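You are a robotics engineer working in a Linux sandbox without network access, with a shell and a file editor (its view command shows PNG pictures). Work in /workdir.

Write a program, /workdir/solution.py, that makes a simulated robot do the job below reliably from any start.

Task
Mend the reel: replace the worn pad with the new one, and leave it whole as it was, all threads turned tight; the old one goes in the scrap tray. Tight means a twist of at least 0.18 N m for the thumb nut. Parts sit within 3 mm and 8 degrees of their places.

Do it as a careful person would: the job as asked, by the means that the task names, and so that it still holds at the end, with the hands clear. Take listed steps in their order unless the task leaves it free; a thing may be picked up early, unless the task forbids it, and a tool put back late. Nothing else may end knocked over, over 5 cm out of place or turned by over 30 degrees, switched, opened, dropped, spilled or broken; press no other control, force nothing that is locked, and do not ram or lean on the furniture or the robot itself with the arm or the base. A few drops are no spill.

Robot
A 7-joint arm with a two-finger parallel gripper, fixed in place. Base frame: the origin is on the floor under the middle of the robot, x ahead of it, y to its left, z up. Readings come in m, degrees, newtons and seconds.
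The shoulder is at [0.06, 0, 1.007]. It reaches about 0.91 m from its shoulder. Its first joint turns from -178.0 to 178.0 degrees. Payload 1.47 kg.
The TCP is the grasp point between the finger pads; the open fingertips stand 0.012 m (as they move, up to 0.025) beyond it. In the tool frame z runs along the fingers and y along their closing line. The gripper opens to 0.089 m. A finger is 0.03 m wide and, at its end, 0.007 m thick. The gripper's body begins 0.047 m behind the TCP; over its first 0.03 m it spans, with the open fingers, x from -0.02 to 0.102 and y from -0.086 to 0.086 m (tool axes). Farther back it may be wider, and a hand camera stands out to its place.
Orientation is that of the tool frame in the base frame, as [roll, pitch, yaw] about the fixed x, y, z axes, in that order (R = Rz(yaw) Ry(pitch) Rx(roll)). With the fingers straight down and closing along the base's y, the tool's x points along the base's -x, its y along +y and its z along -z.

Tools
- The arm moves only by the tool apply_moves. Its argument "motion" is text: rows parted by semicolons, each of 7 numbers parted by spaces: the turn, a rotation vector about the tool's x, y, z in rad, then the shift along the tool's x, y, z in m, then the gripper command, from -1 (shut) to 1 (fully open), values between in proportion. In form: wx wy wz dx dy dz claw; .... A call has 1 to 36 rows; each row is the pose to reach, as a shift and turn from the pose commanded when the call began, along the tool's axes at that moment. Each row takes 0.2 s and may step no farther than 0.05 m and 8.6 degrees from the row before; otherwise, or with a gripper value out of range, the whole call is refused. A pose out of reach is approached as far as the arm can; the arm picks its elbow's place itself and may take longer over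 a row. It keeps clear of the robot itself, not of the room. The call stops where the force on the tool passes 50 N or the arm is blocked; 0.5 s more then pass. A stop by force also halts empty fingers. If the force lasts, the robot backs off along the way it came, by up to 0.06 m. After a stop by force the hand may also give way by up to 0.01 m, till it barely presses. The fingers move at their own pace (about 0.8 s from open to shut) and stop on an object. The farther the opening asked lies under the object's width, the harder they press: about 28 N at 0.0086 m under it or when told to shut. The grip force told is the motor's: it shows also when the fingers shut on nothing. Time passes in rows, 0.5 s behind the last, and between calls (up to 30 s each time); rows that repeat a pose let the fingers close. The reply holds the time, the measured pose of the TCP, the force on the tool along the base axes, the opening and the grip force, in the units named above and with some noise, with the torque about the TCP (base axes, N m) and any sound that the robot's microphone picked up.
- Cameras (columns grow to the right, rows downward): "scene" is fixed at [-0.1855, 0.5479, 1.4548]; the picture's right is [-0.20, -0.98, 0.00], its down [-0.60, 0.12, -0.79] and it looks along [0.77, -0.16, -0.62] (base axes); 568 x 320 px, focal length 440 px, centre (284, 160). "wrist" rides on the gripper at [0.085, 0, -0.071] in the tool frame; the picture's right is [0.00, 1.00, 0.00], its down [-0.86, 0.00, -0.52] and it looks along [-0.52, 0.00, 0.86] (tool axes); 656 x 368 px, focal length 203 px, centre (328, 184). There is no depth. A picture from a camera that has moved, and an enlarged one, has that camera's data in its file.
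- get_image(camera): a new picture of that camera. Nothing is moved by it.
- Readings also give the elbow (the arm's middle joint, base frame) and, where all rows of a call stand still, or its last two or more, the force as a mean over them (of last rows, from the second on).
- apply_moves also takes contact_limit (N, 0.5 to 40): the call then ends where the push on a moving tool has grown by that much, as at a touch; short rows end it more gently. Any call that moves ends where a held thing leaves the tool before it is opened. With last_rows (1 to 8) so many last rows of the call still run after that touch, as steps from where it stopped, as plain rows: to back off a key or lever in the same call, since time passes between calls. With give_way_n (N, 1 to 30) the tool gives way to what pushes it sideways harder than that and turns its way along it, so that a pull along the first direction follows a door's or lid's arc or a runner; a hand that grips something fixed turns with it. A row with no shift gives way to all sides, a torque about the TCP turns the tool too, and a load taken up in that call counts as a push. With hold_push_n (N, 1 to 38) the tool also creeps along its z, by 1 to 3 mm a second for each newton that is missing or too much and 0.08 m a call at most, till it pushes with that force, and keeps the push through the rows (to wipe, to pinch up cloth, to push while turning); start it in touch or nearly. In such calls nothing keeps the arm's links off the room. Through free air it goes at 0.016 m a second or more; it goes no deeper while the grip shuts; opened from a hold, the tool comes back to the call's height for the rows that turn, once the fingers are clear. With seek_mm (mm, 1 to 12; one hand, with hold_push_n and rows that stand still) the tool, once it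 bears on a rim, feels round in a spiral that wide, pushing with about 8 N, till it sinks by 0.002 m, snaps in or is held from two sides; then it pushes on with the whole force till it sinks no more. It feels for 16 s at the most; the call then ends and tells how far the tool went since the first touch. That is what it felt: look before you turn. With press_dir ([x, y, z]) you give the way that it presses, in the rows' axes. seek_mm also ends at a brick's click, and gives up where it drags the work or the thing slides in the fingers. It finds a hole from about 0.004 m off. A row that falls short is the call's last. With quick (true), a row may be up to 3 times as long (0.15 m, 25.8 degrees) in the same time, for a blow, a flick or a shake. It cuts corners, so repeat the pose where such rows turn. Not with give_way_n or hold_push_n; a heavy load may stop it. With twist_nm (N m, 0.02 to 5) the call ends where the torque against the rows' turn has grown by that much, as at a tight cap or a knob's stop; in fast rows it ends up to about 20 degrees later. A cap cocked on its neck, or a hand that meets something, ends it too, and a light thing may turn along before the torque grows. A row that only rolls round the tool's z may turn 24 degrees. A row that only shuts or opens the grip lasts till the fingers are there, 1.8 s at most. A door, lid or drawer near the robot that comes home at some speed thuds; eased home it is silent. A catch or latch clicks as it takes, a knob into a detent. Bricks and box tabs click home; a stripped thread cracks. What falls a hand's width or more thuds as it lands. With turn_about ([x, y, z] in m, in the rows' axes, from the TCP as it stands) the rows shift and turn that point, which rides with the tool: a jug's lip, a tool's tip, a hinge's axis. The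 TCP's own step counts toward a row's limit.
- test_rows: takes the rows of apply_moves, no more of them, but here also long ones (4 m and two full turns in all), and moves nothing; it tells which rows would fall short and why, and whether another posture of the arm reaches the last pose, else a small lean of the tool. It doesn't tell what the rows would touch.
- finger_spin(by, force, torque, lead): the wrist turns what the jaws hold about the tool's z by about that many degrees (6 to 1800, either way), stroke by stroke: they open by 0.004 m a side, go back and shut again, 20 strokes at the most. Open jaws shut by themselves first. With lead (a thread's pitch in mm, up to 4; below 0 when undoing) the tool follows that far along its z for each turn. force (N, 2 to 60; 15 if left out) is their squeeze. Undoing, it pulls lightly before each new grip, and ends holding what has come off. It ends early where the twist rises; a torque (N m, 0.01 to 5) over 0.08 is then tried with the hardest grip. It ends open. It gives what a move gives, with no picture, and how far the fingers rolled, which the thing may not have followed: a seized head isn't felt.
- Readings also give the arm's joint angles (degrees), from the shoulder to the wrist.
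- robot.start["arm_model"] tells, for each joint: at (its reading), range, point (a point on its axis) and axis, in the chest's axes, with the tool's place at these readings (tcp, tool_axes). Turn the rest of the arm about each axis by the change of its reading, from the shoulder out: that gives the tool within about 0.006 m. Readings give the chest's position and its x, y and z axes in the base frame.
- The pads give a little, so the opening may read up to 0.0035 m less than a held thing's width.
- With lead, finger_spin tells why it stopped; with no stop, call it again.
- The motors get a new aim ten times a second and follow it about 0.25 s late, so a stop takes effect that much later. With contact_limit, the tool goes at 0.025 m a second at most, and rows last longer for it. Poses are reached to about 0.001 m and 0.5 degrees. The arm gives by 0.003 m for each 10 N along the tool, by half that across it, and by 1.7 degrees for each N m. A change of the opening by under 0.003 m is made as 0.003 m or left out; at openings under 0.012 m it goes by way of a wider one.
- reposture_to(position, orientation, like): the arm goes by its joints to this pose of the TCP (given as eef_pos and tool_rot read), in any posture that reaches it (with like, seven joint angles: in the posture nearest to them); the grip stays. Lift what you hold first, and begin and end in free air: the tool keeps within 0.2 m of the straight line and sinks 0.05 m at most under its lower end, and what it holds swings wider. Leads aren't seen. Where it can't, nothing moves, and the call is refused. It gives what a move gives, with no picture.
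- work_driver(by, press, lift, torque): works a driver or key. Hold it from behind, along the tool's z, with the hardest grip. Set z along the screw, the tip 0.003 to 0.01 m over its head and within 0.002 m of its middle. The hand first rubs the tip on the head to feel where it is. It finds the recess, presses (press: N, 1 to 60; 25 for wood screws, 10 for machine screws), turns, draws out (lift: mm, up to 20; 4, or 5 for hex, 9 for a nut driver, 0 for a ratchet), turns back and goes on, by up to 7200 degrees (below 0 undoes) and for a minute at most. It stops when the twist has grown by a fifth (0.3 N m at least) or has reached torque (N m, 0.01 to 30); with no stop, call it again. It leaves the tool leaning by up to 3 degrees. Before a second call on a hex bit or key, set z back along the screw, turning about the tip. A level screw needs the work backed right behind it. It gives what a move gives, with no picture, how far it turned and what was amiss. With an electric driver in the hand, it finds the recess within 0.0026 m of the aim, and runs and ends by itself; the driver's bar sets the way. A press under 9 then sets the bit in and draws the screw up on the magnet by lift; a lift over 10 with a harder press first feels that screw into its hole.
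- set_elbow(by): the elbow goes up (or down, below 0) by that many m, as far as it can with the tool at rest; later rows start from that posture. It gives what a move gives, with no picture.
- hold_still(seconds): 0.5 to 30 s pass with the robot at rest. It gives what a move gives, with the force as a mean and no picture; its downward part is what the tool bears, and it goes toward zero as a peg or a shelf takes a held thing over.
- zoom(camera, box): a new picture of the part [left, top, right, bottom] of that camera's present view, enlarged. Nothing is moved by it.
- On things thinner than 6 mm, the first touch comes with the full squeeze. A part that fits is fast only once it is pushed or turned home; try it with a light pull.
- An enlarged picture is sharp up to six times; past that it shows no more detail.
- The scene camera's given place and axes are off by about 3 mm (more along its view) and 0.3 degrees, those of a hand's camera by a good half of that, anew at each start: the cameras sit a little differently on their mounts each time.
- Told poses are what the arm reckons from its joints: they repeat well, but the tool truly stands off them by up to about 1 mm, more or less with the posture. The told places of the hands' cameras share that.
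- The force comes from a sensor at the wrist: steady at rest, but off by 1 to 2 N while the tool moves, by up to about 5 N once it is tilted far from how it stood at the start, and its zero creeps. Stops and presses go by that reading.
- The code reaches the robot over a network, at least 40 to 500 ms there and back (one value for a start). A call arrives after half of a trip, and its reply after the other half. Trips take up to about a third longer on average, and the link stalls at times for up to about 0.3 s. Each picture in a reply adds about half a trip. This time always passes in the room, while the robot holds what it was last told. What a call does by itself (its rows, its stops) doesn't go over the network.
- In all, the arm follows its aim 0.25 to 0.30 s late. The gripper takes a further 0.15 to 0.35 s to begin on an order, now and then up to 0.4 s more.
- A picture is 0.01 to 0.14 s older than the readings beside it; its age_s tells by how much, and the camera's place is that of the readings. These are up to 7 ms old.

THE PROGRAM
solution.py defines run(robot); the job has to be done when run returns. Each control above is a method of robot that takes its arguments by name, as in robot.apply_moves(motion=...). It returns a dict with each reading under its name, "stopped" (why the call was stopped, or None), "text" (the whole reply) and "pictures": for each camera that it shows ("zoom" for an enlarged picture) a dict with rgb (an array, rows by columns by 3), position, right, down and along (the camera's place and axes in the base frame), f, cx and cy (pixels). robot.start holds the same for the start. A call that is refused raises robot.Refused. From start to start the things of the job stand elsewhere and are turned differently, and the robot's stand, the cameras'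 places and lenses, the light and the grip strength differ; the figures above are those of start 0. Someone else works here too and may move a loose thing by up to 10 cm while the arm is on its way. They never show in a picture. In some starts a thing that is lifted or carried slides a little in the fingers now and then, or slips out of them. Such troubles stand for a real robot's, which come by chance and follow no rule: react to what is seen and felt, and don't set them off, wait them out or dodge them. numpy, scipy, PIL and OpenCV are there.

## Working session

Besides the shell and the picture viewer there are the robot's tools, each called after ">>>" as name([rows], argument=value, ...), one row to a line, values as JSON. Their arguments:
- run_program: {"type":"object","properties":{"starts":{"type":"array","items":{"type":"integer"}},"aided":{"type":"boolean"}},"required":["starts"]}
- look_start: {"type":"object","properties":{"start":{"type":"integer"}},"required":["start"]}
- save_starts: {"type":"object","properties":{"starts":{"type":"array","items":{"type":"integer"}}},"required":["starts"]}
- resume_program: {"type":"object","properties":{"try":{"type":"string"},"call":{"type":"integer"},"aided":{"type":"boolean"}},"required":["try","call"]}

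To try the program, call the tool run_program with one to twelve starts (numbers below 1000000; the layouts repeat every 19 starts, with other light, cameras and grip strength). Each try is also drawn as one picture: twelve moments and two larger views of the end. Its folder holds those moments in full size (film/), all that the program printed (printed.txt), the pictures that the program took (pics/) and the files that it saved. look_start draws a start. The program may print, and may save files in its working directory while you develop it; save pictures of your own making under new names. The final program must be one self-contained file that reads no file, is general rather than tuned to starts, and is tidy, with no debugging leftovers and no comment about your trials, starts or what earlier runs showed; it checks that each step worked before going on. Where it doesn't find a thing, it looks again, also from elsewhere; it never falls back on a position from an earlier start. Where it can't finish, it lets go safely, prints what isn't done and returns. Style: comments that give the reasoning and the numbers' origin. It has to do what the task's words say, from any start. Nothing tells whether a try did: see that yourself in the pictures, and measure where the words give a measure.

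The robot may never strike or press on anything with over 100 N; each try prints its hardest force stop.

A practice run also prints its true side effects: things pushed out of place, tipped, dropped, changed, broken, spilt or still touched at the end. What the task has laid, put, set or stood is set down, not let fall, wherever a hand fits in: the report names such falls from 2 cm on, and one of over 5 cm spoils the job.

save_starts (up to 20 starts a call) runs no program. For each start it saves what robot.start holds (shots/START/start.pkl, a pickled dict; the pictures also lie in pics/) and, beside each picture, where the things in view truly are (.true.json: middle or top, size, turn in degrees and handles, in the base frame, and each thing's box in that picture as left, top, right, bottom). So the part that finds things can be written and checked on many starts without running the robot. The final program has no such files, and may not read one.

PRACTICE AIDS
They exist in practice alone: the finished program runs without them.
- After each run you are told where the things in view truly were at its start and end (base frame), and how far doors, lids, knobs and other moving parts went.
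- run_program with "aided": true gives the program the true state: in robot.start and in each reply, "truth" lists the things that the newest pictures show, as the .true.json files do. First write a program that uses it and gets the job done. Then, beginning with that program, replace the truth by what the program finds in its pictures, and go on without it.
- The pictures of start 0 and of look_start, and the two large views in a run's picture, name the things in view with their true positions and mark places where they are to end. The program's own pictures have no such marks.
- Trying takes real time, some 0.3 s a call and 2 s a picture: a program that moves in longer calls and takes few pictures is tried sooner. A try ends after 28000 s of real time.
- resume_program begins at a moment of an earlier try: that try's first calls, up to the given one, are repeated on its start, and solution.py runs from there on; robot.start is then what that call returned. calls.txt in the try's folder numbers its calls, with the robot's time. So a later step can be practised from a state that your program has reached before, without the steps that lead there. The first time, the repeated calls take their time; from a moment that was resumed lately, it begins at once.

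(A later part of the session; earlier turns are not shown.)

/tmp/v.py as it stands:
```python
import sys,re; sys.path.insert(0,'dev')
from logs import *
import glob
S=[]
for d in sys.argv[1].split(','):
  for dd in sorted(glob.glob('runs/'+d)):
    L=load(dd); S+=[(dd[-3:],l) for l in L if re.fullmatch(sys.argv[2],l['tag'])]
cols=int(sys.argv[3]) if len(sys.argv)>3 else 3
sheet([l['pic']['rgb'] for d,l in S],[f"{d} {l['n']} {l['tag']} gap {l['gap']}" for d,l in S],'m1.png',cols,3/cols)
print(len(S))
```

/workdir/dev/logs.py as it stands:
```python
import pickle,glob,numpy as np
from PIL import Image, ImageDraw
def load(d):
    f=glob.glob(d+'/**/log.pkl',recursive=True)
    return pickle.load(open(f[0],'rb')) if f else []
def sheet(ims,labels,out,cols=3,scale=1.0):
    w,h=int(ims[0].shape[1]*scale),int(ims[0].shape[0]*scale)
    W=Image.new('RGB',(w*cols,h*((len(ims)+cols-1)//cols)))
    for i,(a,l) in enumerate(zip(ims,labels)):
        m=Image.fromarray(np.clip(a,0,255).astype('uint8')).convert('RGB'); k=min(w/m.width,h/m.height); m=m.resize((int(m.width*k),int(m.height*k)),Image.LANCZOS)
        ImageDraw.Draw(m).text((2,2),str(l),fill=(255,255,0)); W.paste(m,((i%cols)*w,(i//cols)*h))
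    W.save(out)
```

```bash
cd /workdir; grep -l LOST runs/0*/log.txt; for r in $(grep -l LOST runs/0*/log.txt); do echo == $r; grep -B3 -A14 LOST $r | cut -c1-200 | grep -v '^    \(new\|scrap\|satin\|white\|blue\)' | head -24; done; python /tmp/v.py '010_start21,009_start27,009_start30' 'lost.*' 3
```

```text
runs/009_start19/log.txt
runs/009_start20/log.txt
runs/009_start22/log.txt
runs/009_start24/log.txt
runs/009_start25/log.txt
runs/009_start27/log.txt
runs/009_start30/log.txt
runs/009_start31/log.txt
runs/009_start32/log.txt
runs/009_start34/log.txt
runs/009_start36/log.txt
runs/009_start37/log.txt
runs/010_start21/log.txt
== runs/009_start19/log.txt
64 [26.8s] apply_moves {} t 116.1 [0.3116, 0.6263, 0.8505] [-179.9, 0.2, -154.5] F [-1.2, 0.8, 0.3] T [0.04, 0.01, -0.02] gap 0.0075 27.8 j7 -143.3 stop: stopped in row 4: the held thing left the tool
65 [4.5s] zoom wrist
INHAND roll lifted [  0.4   0.7 -55.5] 0
LOST roll
66 [15.7s] apply_moves {} t 119.2 [0.3112, 0.6261, 0.8506] [-179.8, 0.3, -154.6] F [0.0, 0.0, 0.3] T [0.01, 0.0, -0.01] gap 0.0887 0.1 j7 -143.2 stop: None ['mean force: [-0.29, 0.09, 0.28]', 'stops s
68 [4.6s] apply_moves {} t 121.3 [0.2791, 0.5635, 0.97] [-179.9, 0.3, -154.6] F [0.1, 0.0, 0.3] T [0.0, 0.02, -0.02] gap 0.0887 0.1 j7 -141.0 stop: None ['stops so far: 1, the hardest at 70 N']
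    reel base [0.312, 0.627, 0.789] [0.15, 0.12, 0.098] -92.0 0 [0.74, 0.838]
    thumb nut [0.239, 0.677, 0.747] [0.03, 0.03, 0.015] -36.0 0 [0.74, 0.755]
71 [4.2s] apply_moves {} t 123.3 [0.3124, 0.6269, 0.8866] [-179.9, 0.3, -154.6] F [0.0, 0.1, 1.0] T [-0.01, -0.01, 0.0] gap 0.0721 0.0 j7 -142.5 stop: None ['stops so far: 1, the hardest at 70 N']
72 [1.3s] zoom wrist
73 [28.8s] apply_moves {} t 126.3 [0.3131, 0.6308, 0.8272] [-179.3, 1.0, -154.6] F [-5.8, -10.7, 39.0] T [-0.9, 0.0, -0.07] gap 0.0785 22.2 j7 -142.7 stop: None ['stops so far: 1, the hardest at 70 N'
74 [4.1s] zoom wrist
75 [82.7s] apply_moves {} t 131.2 [0.3168, 0.6308, 0.8357] [-179.7, -0.1, -154.6] F [0.6, 0.9, 3.8] T [0.07, -0.01, 0.0] gap 0.0381 0.8 j7 -143.1 stop: stopped in row 1: the force on the tool passed i
--
112 [4.3s] apply_moves {} t 178.4 [0.4391, 0.5532, 0.8578] [179.1, 3.7, -154.1] F [-0.3, 0.4, 0.1] T [-0.05, -0.04, -0.01] gap 0.0 21.0 j7 -150.9 stop: None ['stops so far: 4, the hardest at 70 N']
113 [1.6s] zoom wrist
INHAND worn lifted None None
LOST worn
114 [4.9s] apply_moves {} t 180.7 [0.4389, 0.5536, 0.8581] [179.1, 3.7, -154.1] F [-0.3, 0.3, 0.1] T [-0.03, -0.05, -0.02] gap 0.0887 0.2 j7 -150.9 stop: None ['mean force: [-0.23, 0.32, 0.13]', 'stop
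116 [4.3s] apply_moves {} t 182.9 [0.3898, 0.4932, 0.956] [179.1, 3.7, -154.1] F [-0.2, 0.0, 0.2] T [0.0, -0.03, -0.02] gap 0.0887 0.1 j7 -150.2 stop: None ['stops so far: 4, the hardest at 70 N']
    reel base [0.312, 0.627, 0.789] [0.15, 0.12, 0.098] -92.0 0 [0.74, 0.838]
    thumb nut [0.239, 0.677, 0.747] [0.03, 0.03, 0.015] -36.0 0 [0.74, 0.755]
    reel base [0.312, 0.627, 0.789] [0.15, 0.12, 0.098] -92.0 0 [0.74, 0.838]
== runs/009_start20/log.txt
68 [24.9s] apply_moves {} t 133.6 [0.274, 0.584, 0.8526] [-179.6, 0.3, -154.0] F [-1.2, 0.1, 1.4] T [0.02, 0.09, -0.01] gap 0.0073 18.2 j7 -135.0 stop: stopped in row 4: the held thing left the tool; 
69 [4.2s] zoom wrist
INHAND roll lifted [  1.    0.  -57.6] 0
LOST roll
70 [19.1s] apply_moves {} t 137.1 [0.2746, 0.5832, 0.8522] [-179.6, 0.1, -154.1] F [-0.1, 0.1, -0.1] T [0.01, 0.0, 0.01] gap 0.0884 0.1 j7 -135.1 stop: None ['mean force: [-0.02, 0.14, 0.0]', 'stops s
72 [3.9s] apply_moves {} t 139.7 [0.2456, 0.5251, 0.9691] [-179.6, 0.2, -154.1] F [0.1, 0.0, -0.2] T [-0.01, 0.04, 0.02] gap 0.0884 0.1 j7 -134.2 stop: None ['stops so far: 1, the hardest at 57 N']
    reel base [0.275, 0.584, 0.789] [0.15, 0.12, 0.098] -21.0 0 [0.74, 0.838]
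    thumb nut [0.199, 0.636, 0.747] [0.03, 0.03, 0.015] -49.0 0 [0.74, 0.755]
75 [4.9s] apply_moves {} t 142.8 [0.276, 0.5837, 0.8862] [-179.6, 0.1, -154.1] F [0.0, 0.1, 0.1] T [-0.01, 0.01, 0.01] gap 0.0716 0.1 j7 -135.2 stop: None ['stops so far: 1, the hardest at 57 N']
76 [1.2s] zoom wrist
77 [20.0s] apply_moves {} t 145.4 [0.2761, 0.5881, 0.8271] [-179.3, 0.8, -154.0] F [-6.2, -11.3, 40.6] T [-1.09, 0.04, -0.04] gap 0.0775 21.5 j7 -133.9 stop: None ['stops so far: 1, the hardest at 57 
78 [4.9s] zoom wrist
79 [16.7s] apply_moves {} t 146.9 [0.2761, 0.5881, 0.8271] [-179.4, 0.8, -154.0] F [-6.4, -11.3, 40.7] T [-1.07, 0.01, -0.02] gap 0.0775 21.9 j7 -134.0 stop: None ['mean force: [-6.2, -11.27, 40.66]',
80 [24.1s] apply_moves {} t 149.0 [0.2742, 0.5841, 0.8524] [-179.6, 0.2, -153.8] F [0.0, 0.4, 0.3] T [0.03, 0.02, 0.01] gap 0.0073 27.6 j7 -135.3 stop: stopped in row 4: the held thing left the tool; 
81 [4.7s] zoom wrist
INHAND roll lifted [  0.8  -0.1 -57.4] 0
LOST roll
82 [12.8s] apply_moves {} t 152.1 [0.2742, 0.584, 0.8513] [-179.6, 0.1, -153.8] F [0.0, 0.2, 0.0] T [-0.03, 0.02, 0.02] gap 0.0888 0.0 j7 -135.3 stop: None ['mean force: [-0.02, 0.13, 0.01]', 'stops s
84 [4.6s] apply_moves {} t 154.6 [0.2459, 0.526, 0.9697] [-179.6, 0.2, -153.8] F [-0.2, 0.1, 0.5] T [0.0, -0.02, 0.02] gap 0.0888 0.0 j7 -134.5 stop: None ['stops so far: 1, the hardest at 57 N']
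    reel base [0.275, 0.584, 0.789] [0.15, 0.12, 0.098] -21.0 0 [0.74, 0.838]
    thumb nut [0.199, 0.636, 0.747] [0.03, 0.03, 0.015] -49.0 0 [0.74, 0.755]
87 [3.5s] apply_moves {} t 156.9 [0.2758, 0.5853, 0.8847] [-179.6, 0.1, -153.8] F [-0.2, 1.1, 0.3] T [-0.14, -0.03, 0.01] gap 0.0719 0.0 j7 -135.5 stop: None ['stops so far: 1, the hardest at 57 N']
88 [1.5s] zoom wrist
89 [23.7s] apply_moves {} t 159.8 [0.2768, 0.5879, 0.827] [-179.3, 0.8, -154.2] F [-5.4, -12.3, 42.3] T [-1.1, 0.03, -0.03] gap 0.0779 24.3 j7 -133.9 stop: None ['stops so far: 1, the hardest at 57 N'
== runs/009_start22/log.txt
129 [3.4s] apply_moves {} t 186.7 [0.3369, 0.4508, 0.8629] [-179.1, -0.1, -152.0] F [0.0, 0.1, -0.3] T [-0.03, 0.02, 0.01] gap 0.0 20.5 j7 -144.8 stop: None ['stops so far: 1, the hardest at 50 N']
130 [1.2s] zoom wrist
INHAND new over [  74.1 -116.8 -118.9] 0
LOST new
131 [4.4s] apply_moves {} t 188.9 [0.3373, 0.4511, 0.8628] [-179.1, -0.2, -152.0] F [0.1, -0.1, -0.1] T [0.01, 0.02, 0.0] gap 0.0884 0.0 j7 -144.9 stop: None ['mean force: [-0.06, -0.06, -0.13]', 'sto
133 [3.8s] apply_moves {} t 190.9 [0.3031, 0.4073, 0.9695] [-179.2, -0.1, -152.0] F [0.0, -0.1, -0.3] T [0.01, 0.0, 0.0] gap 0.0884 0.1 j7 -147.9 stop: None ['stops so far: 1, the hardest at 50 N']
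    reel base [0.372, 0.438, 0.789] [0.15, 0.12, 0.098] -51.0 0 [0.74, 0.838]
    thumb nut [0.09, 0.579, 0.747] [0.03, 0.03, 0.015] 47.0 0 [0.74, 0.755]
    worn pad [0.372, 0.438, 0.774] [0.048, 0.048, 0.009] -44.0 0 [0.77, 0.779]
136 [3.5s] apply_moves {} t 193.2 [0.4108, 0.3338, 0.8857] [-179.2, -0.3, -152.0] F [-0.5, -0.1, 0.1] T [0.01, -0.06, 0.01] gap 0.0616 0.1 j7 -162.3 stop: None ['stops so far: 1, the hardest at 50 N']
137 [1.2s] zoom wrist
138 [3.2s] apply_moves {} t 195.0 [0.4108, 0.3325, 0.7845] [-179.2, -0.4, -152.0] F [0.0, -0.1, -0.2] T [0.01, 0.0, 0.0] gap 0.0616 0.0 j7 -161.5 stop: None ['stops so far: 1, the hardest at 50 N']
139 [1.2s] zoom wrist
--
143 [7.9s] apply_moves {} t 201.2 [0.4154, 0.3277, 0.8722] [-178.9, -0.1, -152.2] F [-0.4, -0.1, -0.1] T [0.01, -0.05, 0.01] gap 0.0 22.9 j7 -162.7 stop: None ['stops so far: 1, the hardest at 50 N']
144 [1.2s] zoom wrist
INHAND new lifted [  -8.4   15.3 -128.2] 0
LOST new
145 [4.9s] apply_moves {} t 203.4 [0.4158, 0.3279, 0.8726] [-178.9, 0.0, -152.2] F [-0.1, 0.0, -0.3] T [-0.01, -0.01, 0.01] gap 0.0889 0.1 j7 -162.7 stop: None ['mean force: [-0.06, 0.02, -0.19]', 'st
147 [3.4s] apply_moves {} t 205.2 [0.3727, 0.2972, 0.9702] [-178.9, 0.0, -152.1] F [-0.6, -0.1, -0.2] T [0.02, -0.09, 0.0] gap 0.0889 0.0 j7 -164.2 stop: None ['stops so far: 1, the hardest at 50 N']
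    reel base [0.37, 0.441, 0.789] [0.15, 0.12, 0.098] -51.0 0 [0.74, 0.838]
    thumb nut [0.09, 0.579, 0.747] [0.03, 0.03, 0.015] 47.0 0 [0.74, 0.755]
    worn pad [0.371, 0.44, 0.774] [0.048, 0.048, 0.009] -45.0 0 [0.77, 0.779]
150 [5.1s] apply_moves {} t 207.9 [0.4108, 0.3395, 0.8865] [-178.9, 0.0, -152.2] F [-0.1, -0.2, -0.3] T [0.03, -0.01, 0.01] gap 0.062 0.0 j7 -161.2 stop: None ['stops so far: 1, the hardest at 50 N']
== runs/009_start24/log.txt
47 [8.0s] apply_moves {} t 99.1 [0.1959, 0.6614, 0.8754] [179.9, 0.2, -144.7] F [-0.1, -0.3, 0.6] T [0.06, 0.01, 0.01] gap 0.0 22.7 j7 -144.3 stop: stopped in row 6: the held thing left the tool; the 
48 [2.0s] zoom wrist
INHAND blue carried [   3.1   -2.4 -127.4] 0
LOST blue
49 [4.5s] apply_moves {} t 101.3 [0.1958, 0.6614, 0.8754] [179.9, 0.2, -144.7] F [0.1, -0.3, 0.0] T [0.06, 0.03, 0.01] gap 0.0888 0.0 j7 -144.3 stop: None ['mean force: [0.03, -0.29, 0.22]']
51 [4.1s] apply_moves {} t 103.2 [0.1758, 0.5946, 0.9696] [179.8, 0.3, -144.7] F [0.2, -0.1, 0.7] T [0.04, 0.04, 0.01] gap 0.0888 0.0 j7 -142.4 stop: None []
    reel base [0.329, 0.589, 0.789] [0.15, 0.12, 0.098] -45.0 0 [0.74, 0.838]
    thumb nut [0.128, 0.705, 0.747] [0.03, 0.03, 0.015] -32.0 0 [0.74, 0.755]
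54 [4.4s] apply_moves {} t 105.7 [0.199, 0.6588, 0.8847] [179.8, 0.2, -144.6] F [-0.2, 0.1, 0.3] T [0.0, -0.02, 0.0] gap 0.0414 0.1 j7 -144.6 stop: None []
55 [1.2s] zoom wrist
56 [3.9s] apply_moves {} t 107.5 [0.1996, 0.6591, 0.7912] [179.9, 0.2, -144.7] F [0.0, 0.0, 0.5] T [0.02, 0.01, 0.01] gap 0.0414 0.0 j7 -145.9 stop: None []
57 [1.4s] zoom wrist
58 [3.5s] apply_moves {} t 109.0 [0.1999, 0.6624, 0.7683] [179.6, 0.4, -144.7] F [0.1, -0.8, 11.4] T [-0.09, 0.12, 0.02] gap 0.0425 1.5 j7 -145.9 stop: None []
--
164 [13.9s] apply_moves {} t 251.8 [0.3424, 0.5445, 0.8521] [179.6, 2.7, -143.7] F [-1.9, 1.2, 0.1] T [0.02, 0.05, 0.05] gap 0.007 13.6 j7 -152.0 stop: stopped in row 5: the held thing left the tool; 
165 [2.4s] zoom wrist
INHAND white lifted [  0.6   0.5 -62.1] 0
LOST white
166 [13.6s] apply_moves {} t 254.8 [0.3428, 0.5441, 0.8529] [179.5, 2.7, -143.8] F [-0.2, 0.1, 0.2] T [0.03, -0.01, 0.01] gap 0.0888 0.0 j7 -152.0 stop: None ['mean force: [-0.05, 0.2, 0.0]', 'stops s
168 [5.4s] apply_moves {} t 256.8 [0.3054, 0.4845, 0.9674] [179.5, 2.7, -143.8] F [0.1, 0.3, 0.0] T [-0.02, 0.02, 0.0] gap 0.0888 0.1 j7 -151.7 stop: None ['stops so far: 4, the hardest at 57 N']
    reel base [0.343, 0.545, 0.789] [0.15, 0.12, 0.098] -38.0 0 [0.74, 0.838]
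    thumb nut [0.103, 0.726, 0.747] [0.03, 0.03, 0.015] 21.0 0 [0.74, 0.755]
171 [4.7s] apply_moves {} t 259.3 [0.3431, 0.545, 0.8871] [179.8, 2.8, -143.8] F [0.1, 0.4, 0.2] T [-0.03, 0.03, 0.0] gap 0.0422 0.0 j7 -152.0 stop: None ['stops so far: 4, the hardest at 57 N']
172 [1.2s] zoom wrist
== runs/009_start25/log.txt
95 [4.4s] apply_moves {} t 151.6 [0.4204, 0.4132, 0.8714] [-179.1, -0.3, -161.5] F [-0.1, 0.3, -0.4] T [-0.04, -0.01, -0.01] gap 0.0 22.3 j7 -163.9 stop: None ['stops so far: 1, the hardest at 50 N']
96 [1.6s] zoom wrist
INHAND worn lifted None None
LOST worn
97 [4.2s] apply_moves {} t 153.9 [0.4205, 0.4131, 0.871] [-179.1, -0.3, -161.5] F [-0.2, 0.2, -0.1] T [-0.03, -0.03, -0.01] gap 0.0888 0.0 j7 -163.9 stop: None ['mean force: [-0.11, 0.25, -0.18]', 'st
99 [2.8s] apply_moves {} t 155.7 [0.3778, 0.3742, 0.9704] [-179.2, -0.3, -161.4] F [0.1, -0.3, -0.2] T [0.05, 0.02, -0.01] gap 0.0888 0.0 j7 -152.3 stop: None ['stops so far: 1, the hardest at 50 N']
    reel base [0.353, 0.544, 0.789] [0.15, 0.12, 0.098] -47.0 0 [0.74, 0.838]
    thumb nut [0.178, 0.545, 0.747] [0.03, 0.03, 0.015] 12.0 0 [0.74, 0.755]
    reel base [0.353, 0.544, 0.789] [0.15, 0.12, 0.098] -47.0 0 [0.74, 0.838]
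== runs/009_start27/log.txt
33 [5.2s] apply_moves {} t 77.7 [0.1703, 0.6403, 0.8726] [-179.8, -0.2, -146.5] F [0.8, 0.4, -0.3] T [-0.07, 0.09, 0.0] gap 0.0 22.5 j7 -129.9 stop: stopped in row 7: the held thing left the tool; the
34 [1.3s] zoom wrist
INHAND nut carried [-104.3   43.7 -118.6] 86
LOST nut
35 [4.4s] apply_moves {} t 80.0 [0.1699, 0.6402, 0.8725] [-179.9, -0.2, -146.4] F [0.1, 0.6, 0.0] T [-0.09, 0.02, 0.01] gap 0.0888 0.1 j7 -130.0 stop: None ['mean force: [0.13, 0.61, 0.0]']
37 [3.8s] apply_moves {} t 82.2 [0.1547, 0.5764, 0.9708] [-180.0, -0.1, -146.4] F [-0.2, 0.4, 0.0] T [-0.04, -0.03, 0.0] gap 0.0888 0.1 j7 -130.1 stop: None []
    reel base [0.342, 0.54, 0.789] [0.15, 0.12, 0.098] -27.0 0 [0.74, 0.838]
    thumb nut [0.066, 0.684, 0.754] [0.03, 0.03, 0.015] -127.0 90 [0.734, 0.773]
40 [5.5s] apply_moves {} t 85.3 [0.0653, 0.6825, 0.8848] [-179.7, -0.2, -146.4] F [0.2, 0.0, 0.5] T [-0.01, 0.04, 0.0] gap 0.0396 0.1 j7 -119.7 stop: None []
41 [1.5s] zoom wrist
42 [4.8s] apply_moves {} t 87.2 [0.064, 0.6923, 0.8102] [178.1, 0.3, -146.5] F [-1.5, 4.9, 26.9] T [-0.05, 0.53, -0.05] gap 0.0473 7.8 j7 -120.0 stop: None []
43 [1.8s] zoom wrist
44 [4.5s] apply_moves {} t 89.0 [0.0643, 0.7016, 0.8089] [176.1, 0.3, -147.0] F [-0.3, -0.2, 2.4] T [0.03, 0.05, 0.0] gap 0.0595 0.1 j7 -119.8 stop: stopped in row 2: the force on the tool passed its 
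--
80 [27.0s] apply_moves {} t 135.4 [0.2106, 0.6029, 0.8531] [178.1, 0.8, -147.6] F [0.2, 0.7, 0.1] T [-0.16, -0.01, -0.03] gap 0.0077 27.7 j7 -131.1 stop: stopped in row 4: the held thing left the tool
81 [4.9s] zoom wrist
INHAND roll lifted [ -0.6   1.1 -58.1] 0
LOST roll
82 [17.6s] apply_moves {} t 138.6 [0.2112, 0.6019, 0.8532] [178.3, 0.8, -147.6] F [-0.1, 0.3, -0.2] T [-0.04, -0.02, -0.01] gap 0.0888 0.1 j7 -131.1 stop: None ['mean force: [0.22, 0.45, -0.03]', 'sto
84 [4.0s] apply_moves {} t 140.7 [0.1911, 0.5375, 0.9669] [178.3, 0.8, -147.6] F [0.4, 0.1, -0.2] T [-0.02, 0.06, 0.01] gap 0.0888 0.0 j7 -133.0 stop: None ['stops so far: 2, the hardest at 84 N']
    reel base [0.21, 0.604, 0.789] [0.15, 0.12, 0.098] -26.0 0 [0.74, 0.838]
    thumb nut [0.066, 0.684, 0.754] [0.03, 0.03, 0.015] -127.0 90 [0.734, 0.773]
87 [3.3s] apply_moves {} t 142.9 [0.2102, 0.6055, 0.8859] [178.3, 0.7, -147.6] F [0.3, 0.5, 0.5] T [-0.07, 0.05, -0.01] gap 0.072 0.1 j7 -130.5 stop: None ['stops so far: 2, the hardest at 84 N']
88 [1.4s] zoom wrist
== runs/009_start30/log.txt
98 [5.8s] apply_moves {} t 179.4 [0.4413, 0.6188, 0.8369] [179.8, 1.9, -163.3] F [0.5, 0.4, 0.0] T [-0.07, 0.07, 0.0] gap 0.0 19.6 j7 -137.2 stop: None ['out of reach, approached as far as the arm can
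99 [1.4s] zoom wrist
INHAND white carried [-24.3 -25.8 -82.9] 4
LOST white
100 [4.1s] apply_moves {} t 181.8 [0.4414, 0.6187, 0.8366] [179.9, 1.8, -163.3] F [0.1, 0.3, -0.2] T [-0.04, 0.01, -0.01] gap 0.0887 0.0 j7 -137.2 stop: None ['mean force: [0.05, 0.25, -0.29]']
102 [5.0s] apply_moves {} t 184.3 [0.3928, 0.5547, 0.9462] [179.8, 1.9, -163.3] F [0.2, 0.4, 0.2] T [-0.06, 0.02, 0.0] gap 0.0887 0.0 j7 -134.2 stop: None []
    reel base [0.568, 0.455, 0.789] [0.15, 0.12, 0.098] -57.0 0 [0.74, 0.838]
    thumb nut [0.323, 0.618, 0.747] [0.03, 0.03, 0.015] -165.0 0 [0.74, 0.755]
    worn pad [0.568, 0.454, 0.774] [0.048, 0.048, 0.009] -70.0 0 [0.77, 0.779]
105 [4.2s] apply_moves {} t 186.9 [0.4086, 0.5836, 0.8693] [-180.0, 1.6, -163.2] F [0.3, 0.1, 0.0] T [-0.02, 0.04, -0.01] gap 0.0415 0.1 j7 -133.7 stop: None []
106 [1.3s] zoom wrist
107 [3.3s] apply_moves {} t 188.8 [0.4142, 0.5885, 0.7871] [179.8, 1.8, -163.2] F [0.5, 0.2, 0.3] T [-0.02, 0.07, -0.01] gap 0.0415 0.0 j7 -134.0 stop: None []
108 [1.2s] zoom wrist
--
179 [9.0s] apply_moves {} t 291.4 [0.456, 0.6145, 0.8564] [179.6, 3.8, -163.8] F [0.3, 0.1, -0.3] T [-0.03, 0.05, -0.01] gap 0.0 18.4 j7 -138.7 stop: None ['out of reach, approached as far as the arm 
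180 [1.6s] zoom wrist
INHAND white lifted [  -1.     7.5 -105.4] 0
LOST white
181 [5.3s] apply_moves {} t 293.9 [0.456, 0.6145, 0.8566] [179.6, 3.8, -163.8] F [0.4, 0.1, -0.3] T [-0.04, 0.07, -0.01] gap 0.0883 0.1 j7 -138.7 stop: None ['mean force: [0.38, 0.18, -0.27]', 'stops 
183 [7.2s] apply_moves {} t 297.7 [0.4033, 0.5499, 0.9588] [179.5, 3.9, -163.8] F [0.6, -0.2, -0.4] T [0.0, 0.08, 0.0] gap 0.0883 0.2 j7 -109.1 stop: None ['stops so far: 2, the hardest at 50 N']
    reel base [0.568, 0.454, 0.789] [0.15, 0.12, 0.098] -57.0 0 [0.74, 0.838]
    thumb nut [0.323, 0.618, 0.747] [0.03, 0.03, 0.015] -165.0 0 [0.74, 0.755]
    worn pad [0.645, 0.311, 0.748] [0.048, 0.048, 0.009] -87.0 0 [0.744, 0.753]
186 [6.6s] apply_moves {} t 301.4 [0.4543, 0.6129, 0.8812] [179.2, 4.1, -163.9] F [0.4, 0.3, -0.1] T [-0.05, 0.07, 0.0] gap 0.0415 0.0 j7 -130.2 stop: None ['stops so far: 2, the hardest at 50 N']
== runs/009_start31/log.txt
100 [4.4s] apply_moves {} t 148.1 [0.3429, 0.2926, 0.8712] [179.4, 1.6, -165.2] F [0.5, 0.1, -0.1] T [-0.02, 0.05, 0.0] gap 0.0 22.8 j7 -150.9 stop: None ['stops so far: 4, the hardest at 78 N']
101 [1.0s] zoom wrist
INHAND worn lifted None None
LOST worn
102 [4.4s] apply_moves {} t 150.3 [0.3431, 0.2926, 0.871] [179.4, 1.6, -165.2] F [0.3, 0.0, 0.1] T [-0.01, 0.04, 0.0] gap 0.0888 0.0 j7 -150.9 stop: None ['mean force: [0.38, -0.11, -0.07]', 'stops so
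104 [3.2s] apply_moves {} t 152.1 [0.3056, 0.2625, 0.9692] [179.3, 1.7, -165.2] F [-0.2, -0.3, -0.1] T [0.03, -0.04, 0.0] gap 0.0888 0.1 j7 -155.9 stop: None ['stops so far: 4, the hardest at 78 N']
    reel base [0.19, 0.464, 0.789] [0.15, 0.12, 0.098] -110.0 0 [0.74, 0.838]
    thumb nut [0.104, 0.446, 0.747] [0.03, 0.03, 0.015] 51.0 0 [0.74, 0.755]
    reel base [0.19, 0.464, 0.789] [0.15, 0.12, 0.098] -110.0 0 [0.74, 0.838]
== runs/009_start32/log.txt
64 [24.9s] apply_moves {} t 111.8 [0.3808, 0.5691, 0.8497] [180.0, 0.7, -162.3] F [0.3, 2.5, 0.0] T [0.06, -0.03, 0.0] gap 0.0075 28.4 j7 -135.5 stop: stopped in row 4: the held thing left the tool; t
65 [3.8s] zoom wrist
INHAND roll lifted [  0.2  -0.1 -54.7] 0
LOST roll
66 [12.8s] apply_moves {} t 114.1 [0.3813, 0.5685, 0.8489] [-179.9, 0.3, -162.3] F [-0.6, 0.2, 0.0] T [-0.02, -0.09, 0.0] gap 0.0889 0.0 j7 -135.7 stop: None ['mean force: [-0.36, 0.89, -0.16]', 'stop
68 [3.9s] apply_moves {} t 116.2 [0.3412, 0.5116, 0.9689] [-179.9, 0.4, -162.3] F [-0.7, 0.0, -0.2] T [-0.01, -0.1, 0.0] gap 0.0889 0.1 j7 -134.9 stop: None ['stops so far: 1, the hardest at 58 N']
    reel base [0.382, 0.569, 0.789] [0.15, 0.12, 0.098] -64.0 0 [0.74, 0.838]
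    thumb nut [0.298, 0.629, 0.747] [0.03, 0.03, 0.015] -54.0 0 [0.74, 0.755]
71 [4.7s] apply_moves {} t 119.0 [0.3816, 0.5687, 0.8863] [-179.9, 0.3, -162.3] F [-0.6, 0.1, -0.3] T [-0.01, -0.08, 0.0] gap 0.0715 0.1 j7 -135.7 stop: None ['stops so far: 1, the hardest at 58 N']
72 [1.2s] zoom wrist
73 [19.5s] apply_moves {} t 121.5 [0.384, 0.5721, 0.8274] [-179.5, 1.0, -162.6] F [-6.8, -11.7, 39.3] T [-0.83, 0.17, -0.13] gap 0.0775 23.0 j7 -134.3 stop: None ['stops so far: 1, the hardest at 58 N
74 [3.7s] zoom wrist
75 [30.7s] apply_moves {} t 124.5 [0.3875, 0.5687, 0.8278] [-178.8, 1.1, -162.4] F [-4.8, -16.3, 40.5] T [-1.41, 0.09, -0.02] gap 0.0715 22.9 j7 -134.5 stop: None ['mean force: [-5.4, -12.33, 39.13]',
76 [22.5s] apply_moves {} t 126.5 [0.3803, 0.5692, 0.8558] [-179.7, 0.5, -162.1] F [-0.6, 0.2, -0.2] T [0.01, -0.09, 0.0] gap 0.0075 27.5 j7 -135.6 stop: stopped in row 4: the held thing left the tool
77 [3.7s] zoom wrist
INHAND roll lifted [  0.7  -0.2 -60.8] 0
LOST roll
78 [16.4s] apply_moves {} t 129.5 [0.3805, 0.5689, 0.8547] [-179.7, 0.5, -162.1] F [-0.5, 0.3, -0.2] T [-0.04, -0.07, 0.0] gap 0.0889 0.1 j7 -135.6 stop: None ['mean force: [-0.54, 0.37, -0.22]', 'sto
80 [3.8s] apply_moves {} t 131.8 [0.3407, 0.5129, 0.969] [-179.8, 0.6, -162.1] F [-0.3, 0.3, -0.3] T [-0.04, -0.04, 0.01] gap 0.0889 0.1 j7 -134.9 stop: None ['stops so far: 1, the hardest at 58 N']
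    reel base [0.382, 0.569, 0.789] [0.15, 0.12, 0.098] -64.0 0 [0.74, 0.838]
    thumb nut [0.298, 0.629, 0.747] [0.03, 0.03, 0.015] -54.0 0 [0.74, 0.755]
83 [4.6s] apply_moves {} t 134.7 [0.3804, 0.569, 0.8853] [-179.8, 0.5, -162.1] F [-0.6, 0.2, -0.1] T [-0.03, -0.07, 0.01] gap 0.072 0.1 j7 -135.8 stop: None ['stops so far: 1, the hardest at 58 N']
84 [1.3s] zoom wrist
85 [16.9s] apply_moves {} t 137.2 [0.3853, 0.5713, 0.8265] [-179.2, 1.0, -162.5] F [-5.3, -10.6, 38.0] T [-1.22, 0.08, -0.14] gap 0.0772 20.5 j7 -134.6 stop: None ['stops so far: 1, the hardest at 58 
== runs/009_start34/log.txt
64 [23.0s] apply_moves {} t 115.3 [0.167, 0.5595, 0.8493] [-180.0, 0.1, -145.8] F [-0.3, 0.4, 0.5] T [0.01, -0.04, 0.0] gap 0.0075 28.1 j7 -130.6 stop: stopped in row 4: the held thing left the tool; 
65 [5.3s] zoom wrist
INHAND roll lifted [ -1.    0.5 -54.3] 0
LOST roll
66 [19.5s] apply_moves {} t 118.0 [0.167, 0.5594, 0.8492] [-180.0, 0.1, -145.8] F [0.1, -0.1, 0.0] T [0.02, 0.02, 0.0] gap 0.0888 0.0 j7 -130.6 stop: None ['mean force: [0.05, -0.08, 0.09]', 'stops so
68 [4.5s] apply_moves {} t 120.4 [0.1498, 0.5025, 0.9704] [-180.0, 0.2, -145.8] F [0.3, 0.0, 0.3] T [0.0, 0.04, -0.01] gap 0.0888 0.1 j7 -132.6 stop: None ['stops so far: 1, the hardest at 57 N']
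    reel base [0.166, 0.559, 0.789] [0.15, 0.12, 0.098] -19.0 0 [0.74, 0.838]
    thumb nut [0.083, 0.615, 0.747] [0.03, 0.03, 0.015] -1.0 0 [0.74, 0.755]
71 [3.5s] apply_moves {} t 122.8 [0.1656, 0.5599, 0.8844] [-179.9, 0.1, -145.8] F [0.2, 0.1, 0.2] T [-0.02, 0.02, 0.0] gap 0.072 0.0 j7 -130.2 stop: None ['stops so far: 1, the hardest at 57 N']
72 [1.5s] zoom wrist
73 [17.3s] apply_moves {} t 125.4 [0.165, 0.5637, 0.8254] [-179.1, 0.6, -145.9] F [-5.7, -16.8, 45.1] T [-1.29, -0.34, -0.07] gap 0.0813 26.1 j7 -128.5 stop: None ['stops so far: 1, the hardest at 57 
74 [4.5s] zoom wrist
75 [17.2s] apply_moves {} t 126.8 [0.1652, 0.5638, 0.8255] [-179.1, 0.6, -146.0] F [-5.2, -16.7, 46.0] T [-1.33, -0.3, -0.09] gap 0.0813 26.2 j7 -128.5 stop: None ['mean force: [-5.49, -16.76, 45.25]'
76 [20.6s] apply_moves {} t 128.7 [0.1663, 0.5592, 0.8529] [-180.0, 0.3, -145.9] F [0.3, 0.6, 0.0] T [0.05, 0.02, -0.03] gap 0.0075 27.6 j7 -129.7 stop: stopped in row 4: the held thing left the tool;
77 [5.4s] zoom wrist
INHAND roll lifted [ -0.3  -0.2 -57.9] 0
LOST roll
78 [19.2s] apply_moves {} t 132.0 [0.1664, 0.5592, 0.8529] [-180.0, 0.3, -145.9] F [0.2, 0.0, 0.1] T [-0.01, 0.03, -0.01] gap 0.0885 0.1 j7 -129.7 stop: None ['mean force: [0.1, 0.03, 0.16]', 'stops s
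80 [3.5s] apply_moves {} t 134.2 [0.149, 0.5025, 0.9694] [180.0, 0.3, -146.0] F [0.2, 0.0, 0.0] T [0.0, 0.03, 0.0] gap 0.0885 0.1 j7 -132.1 stop: None ['stops so far: 1, the hardest at 57 N']
    reel base [0.166, 0.559, 0.789] [0.15, 0.12, 0.098] -19.0 0 [0.74, 0.838]
    thumb nut [0.083, 0.615, 0.747] [0.03, 0.03, 0.015] -1.0 0 [0.74, 0.755]
83 [5.0s] apply_moves {} t 137.4 [0.1665, 0.5594, 0.8861] [180.0, 0.3, -145.9] F [0.4, -0.1, 0.2] T [0.01, 0.06, 0.0] gap 0.0717 0.0 j7 -129.6 stop: None ['stops so far: 1, the hardest at 57 N']
84 [1.3s] zoom wrist
85 [13.7s] apply_moves {} t 139.9 [0.1668, 0.5633, 0.8257] [-178.7, 0.4, -146.3] F [-3.1, -14.0, 44.8] T [-1.43, -0.24, -0.17] gap 0.0801 23.9 j7 -127.7 stop: None ['stops so far: 1, the hardest at 57
== runs/009_start36/log.txt
88 [14.6s] apply_moves {} t 123.6 [0.2692, 0.6788, 0.8658] [179.3, 2.6, -148.5] F [-0.4, 0.3, 0.1] T [-0.05, -0.05, 0.02] gap 0.0 22.7 j7 -137.0 stop: None ['stops so far: 2, the hardest at 69 N']
89 [1.1s] zoom wrist
INHAND white lifted [  0.8  10.2 -75.8] 0
LOST white
90 [3.6s] apply_moves {} t 125.5 [0.2691, 0.6788, 0.8659] [179.3, 2.6, -148.5] F [-0.4, 0.3, 0.1] T [-0.04, -0.07, 0.02] gap 0.0888 0.0 j7 -137.0 stop: None ['mean force: [-0.44, 0.29, 0.11]', 'stops 
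92 [3.5s] apply_moves {} t 127.3 [0.241, 0.6057, 0.9664] [179.3, 2.7, -148.5] F [-0.3, -0.1, 0.2] T [0.0, -0.04, 0.0] gap 0.0888 0.0 j7 -135.9 stop: None ['stops so far: 2, the hardest at 69 N']
    reel base [0.27, 0.688, 0.789] [0.15, 0.12, 0.098] 26.0 0 [0.74, 0.838]
    thumb nut [0.203, 0.75, 0.747] [0.03, 0.03, 0.015] 77.0 0 [0.74, 0.755]
95 [2.1s] apply_moves {} t 128.7 [0.2691, 0.6885, 0.889] [179.0, 2.4, -148.6] F [-0.6, 0.0, 1.6] T [0.0, -0.07, 0.01] gap 0.042 0.0 j7 -137.3 stop: None ['stops so far: 2, the hardest at 69 N']
96 [0.8s] zoom wrist
97 [19.8s] apply_moves {} t 130.7 [0.2701, 0.692, 0.8358] [179.8, 2.3, -149.1] F [0.2, -1.8, 4.4] T [-0.32, -0.09, 0.02] gap 0.0396 3.0 j7 -136.1 stop: stopped in row 4: the force on the tool passed i
98 [2.6s] zoom wrist
99 [19.5s] apply_moves {} t 131.8 [0.2719, 0.6901, 0.8365] [179.9, 2.3, -149.0] F [0.2, -8.0, 6.5] T [-0.3, -0.05, 0.04] gap 0.0284 28.1 j7 -136.3 stop: None ['mean force: [-0.02, -6.61, 6.0]', 'stops
--
117 [4.3s] apply_moves {} t 150.1 [0.3977, 0.5884, 0.8617] [179.0, 1.4, -148.3] F [-0.5, 0.5, 0.2] T [-0.07, -0.07, 0.01] gap 0.0 21.2 j7 -150.6 stop: None ['stops so far: 3, the hardest at 69 N']
118 [1.5s] zoom wrist
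INHAND worn lifted None None
LOST worn
119 [4.2s] apply_moves {} t 151.9 [0.3978, 0.5885, 0.8619] [179.0, 1.5, -148.3] F [-0.4, 0.4, 0.3] T [-0.05, -0.05, 0.01] gap 0.0888 0.0 j7 -150.6 stop: None ['mean force: [-0.45, 0.4, 0.26]', 'stops 
121 [3.8s] apply_moves {} t 153.8 [0.3582, 0.5244, 0.9621] [179.0, 1.5, -148.3] F [-0.6, 0.3, 0.5] T [-0.05, -0.09, 0.01] gap 0.0888 0.0 j7 -150.1 stop: None ['stops so far: 3, the hardest at 69 N']
    reel base [0.272, 0.692, 0.789] [0.15, 0.12, 0.098] 26.0 0 [0.74, 0.838]
    thumb nut [0.203, 0.75, 0.747] [0.03, 0.03, 0.015] 77.0 0 [0.74, 0.755]
    reel base [0.272, 0.692, 0.789] [0.15, 0.12, 0.098] 26.0 0 [0.74, 0.838]
== runs/009_start37/log.txt
100 [4.9s] apply_moves {} t 141.0 [0.4242, 0.4183, 0.8721] [-179.7, 0.3, -161.0] F [0.1, 0.3, -0.2] T [-0.04, 0.02, -0.01] gap 0.0 22.6 j7 -149.2 stop: None ['stops so far: 5, the hardest at 63 N']
101 [1.4s] zoom wrist
INHAND worn lifted None None
LOST worn
102 [3.9s] apply_moves {} t 143.2 [0.4244, 0.4183, 0.8714] [-179.7, 0.3, -161.0] F [0.0, 0.1, -0.1] T [-0.01, 0.01, -0.01] gap 0.0887 0.0 j7 -149.2 stop: None ['mean force: [0.03, 0.17, -0.2]', 'stops
104 [3.5s] apply_moves {} t 144.9 [0.3808, 0.3771, 0.97] [-179.8, 0.4, -161.0] F [0.1, 0.1, 0.1] T [-0.02, 0.02, -0.01] gap 0.0887 0.1 j7 -148.8 stop: None ['stops so far: 5, the hardest at 63 N']
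    reel base [0.344, 0.555, 0.789] [0.15, 0.12, 0.098] 11.0 0 [0.74, 0.838]
    thumb nut [0.187, 0.541, 0.747] [0.03, 0.03, 0.015] 80.0 0 [0.74, 0.755]
    reel base [0.344, 0.555, 0.789] [0.15, 0.12, 0.098] 11.0 0 [0.74, 0.838]
== runs/010_start21/log.txt
191 [3s] mv36 {'contact_limit': 5} t 365.8 [0.4686, 0.5547, 0.8845] [-179.9, -1.3, -149.7] F [-0.7, 0.3, -0.1] T [-0.05, -0.11, 0.03] gap 0.04 0.1 j7 -156.5  ['out of reach, approached as far as the a
192 zoom pre_nut
193 [4s] mv1  t 368.0 [0.4685, 0.5548, 0.8846] [-179.9, -1.3, -149.7] F [-0.6, 0.5, -0.1] T [-0.07, -0.09, 0.03] gap 0.0 21.5 j7 -156.5  
LOST nut
194 [4s] mv1  t 370.0 [0.4685, 0.5548, 0.8846] [-179.9, -1.3, -149.7] F [-0.8, 0.4, 0.0] T [-0.07, -0.12, 0.03] gap 0.0888 0.1 j7 -156.5  
195 get_image lost_nut
196 [4s] mv8  t 371.8 [0.4667, 0.5524, 0.8942] [-179.6, -1.8, -149.7] F [-0.2, -0.1, -0.2] T [0.0, -0.03, 0.02] gap 0.0888 0.0 j7 -156.0  ['out of reach, approached as far as the arm can: row 2 (row 2
197 get_image lost_nut
198 get_image lost_nut
    reel base [0.436, 0.534, 0.789] -52.0 0 [0.74, 0.838] 198
    thumb nut [0.298, 0.397, 0.747] -6.0 0 [0.74, 0.755] 198
    worn pad [0.445, 0.284, 0.748] -70.0 0 [0.744, 0.753] 198
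199 [3s] mv6  t 373.9 [0.4658, 0.5519, 0.8944] [-179.6, -1.8, -149.7] F [-0.4, 0.0, 0.0] T [0.0, -0.06, 0.02] gap 0.0888 0.1 j7 -156.2  ['out of reach, approached as far as the arm can: row 1 (row 1: 
35
```

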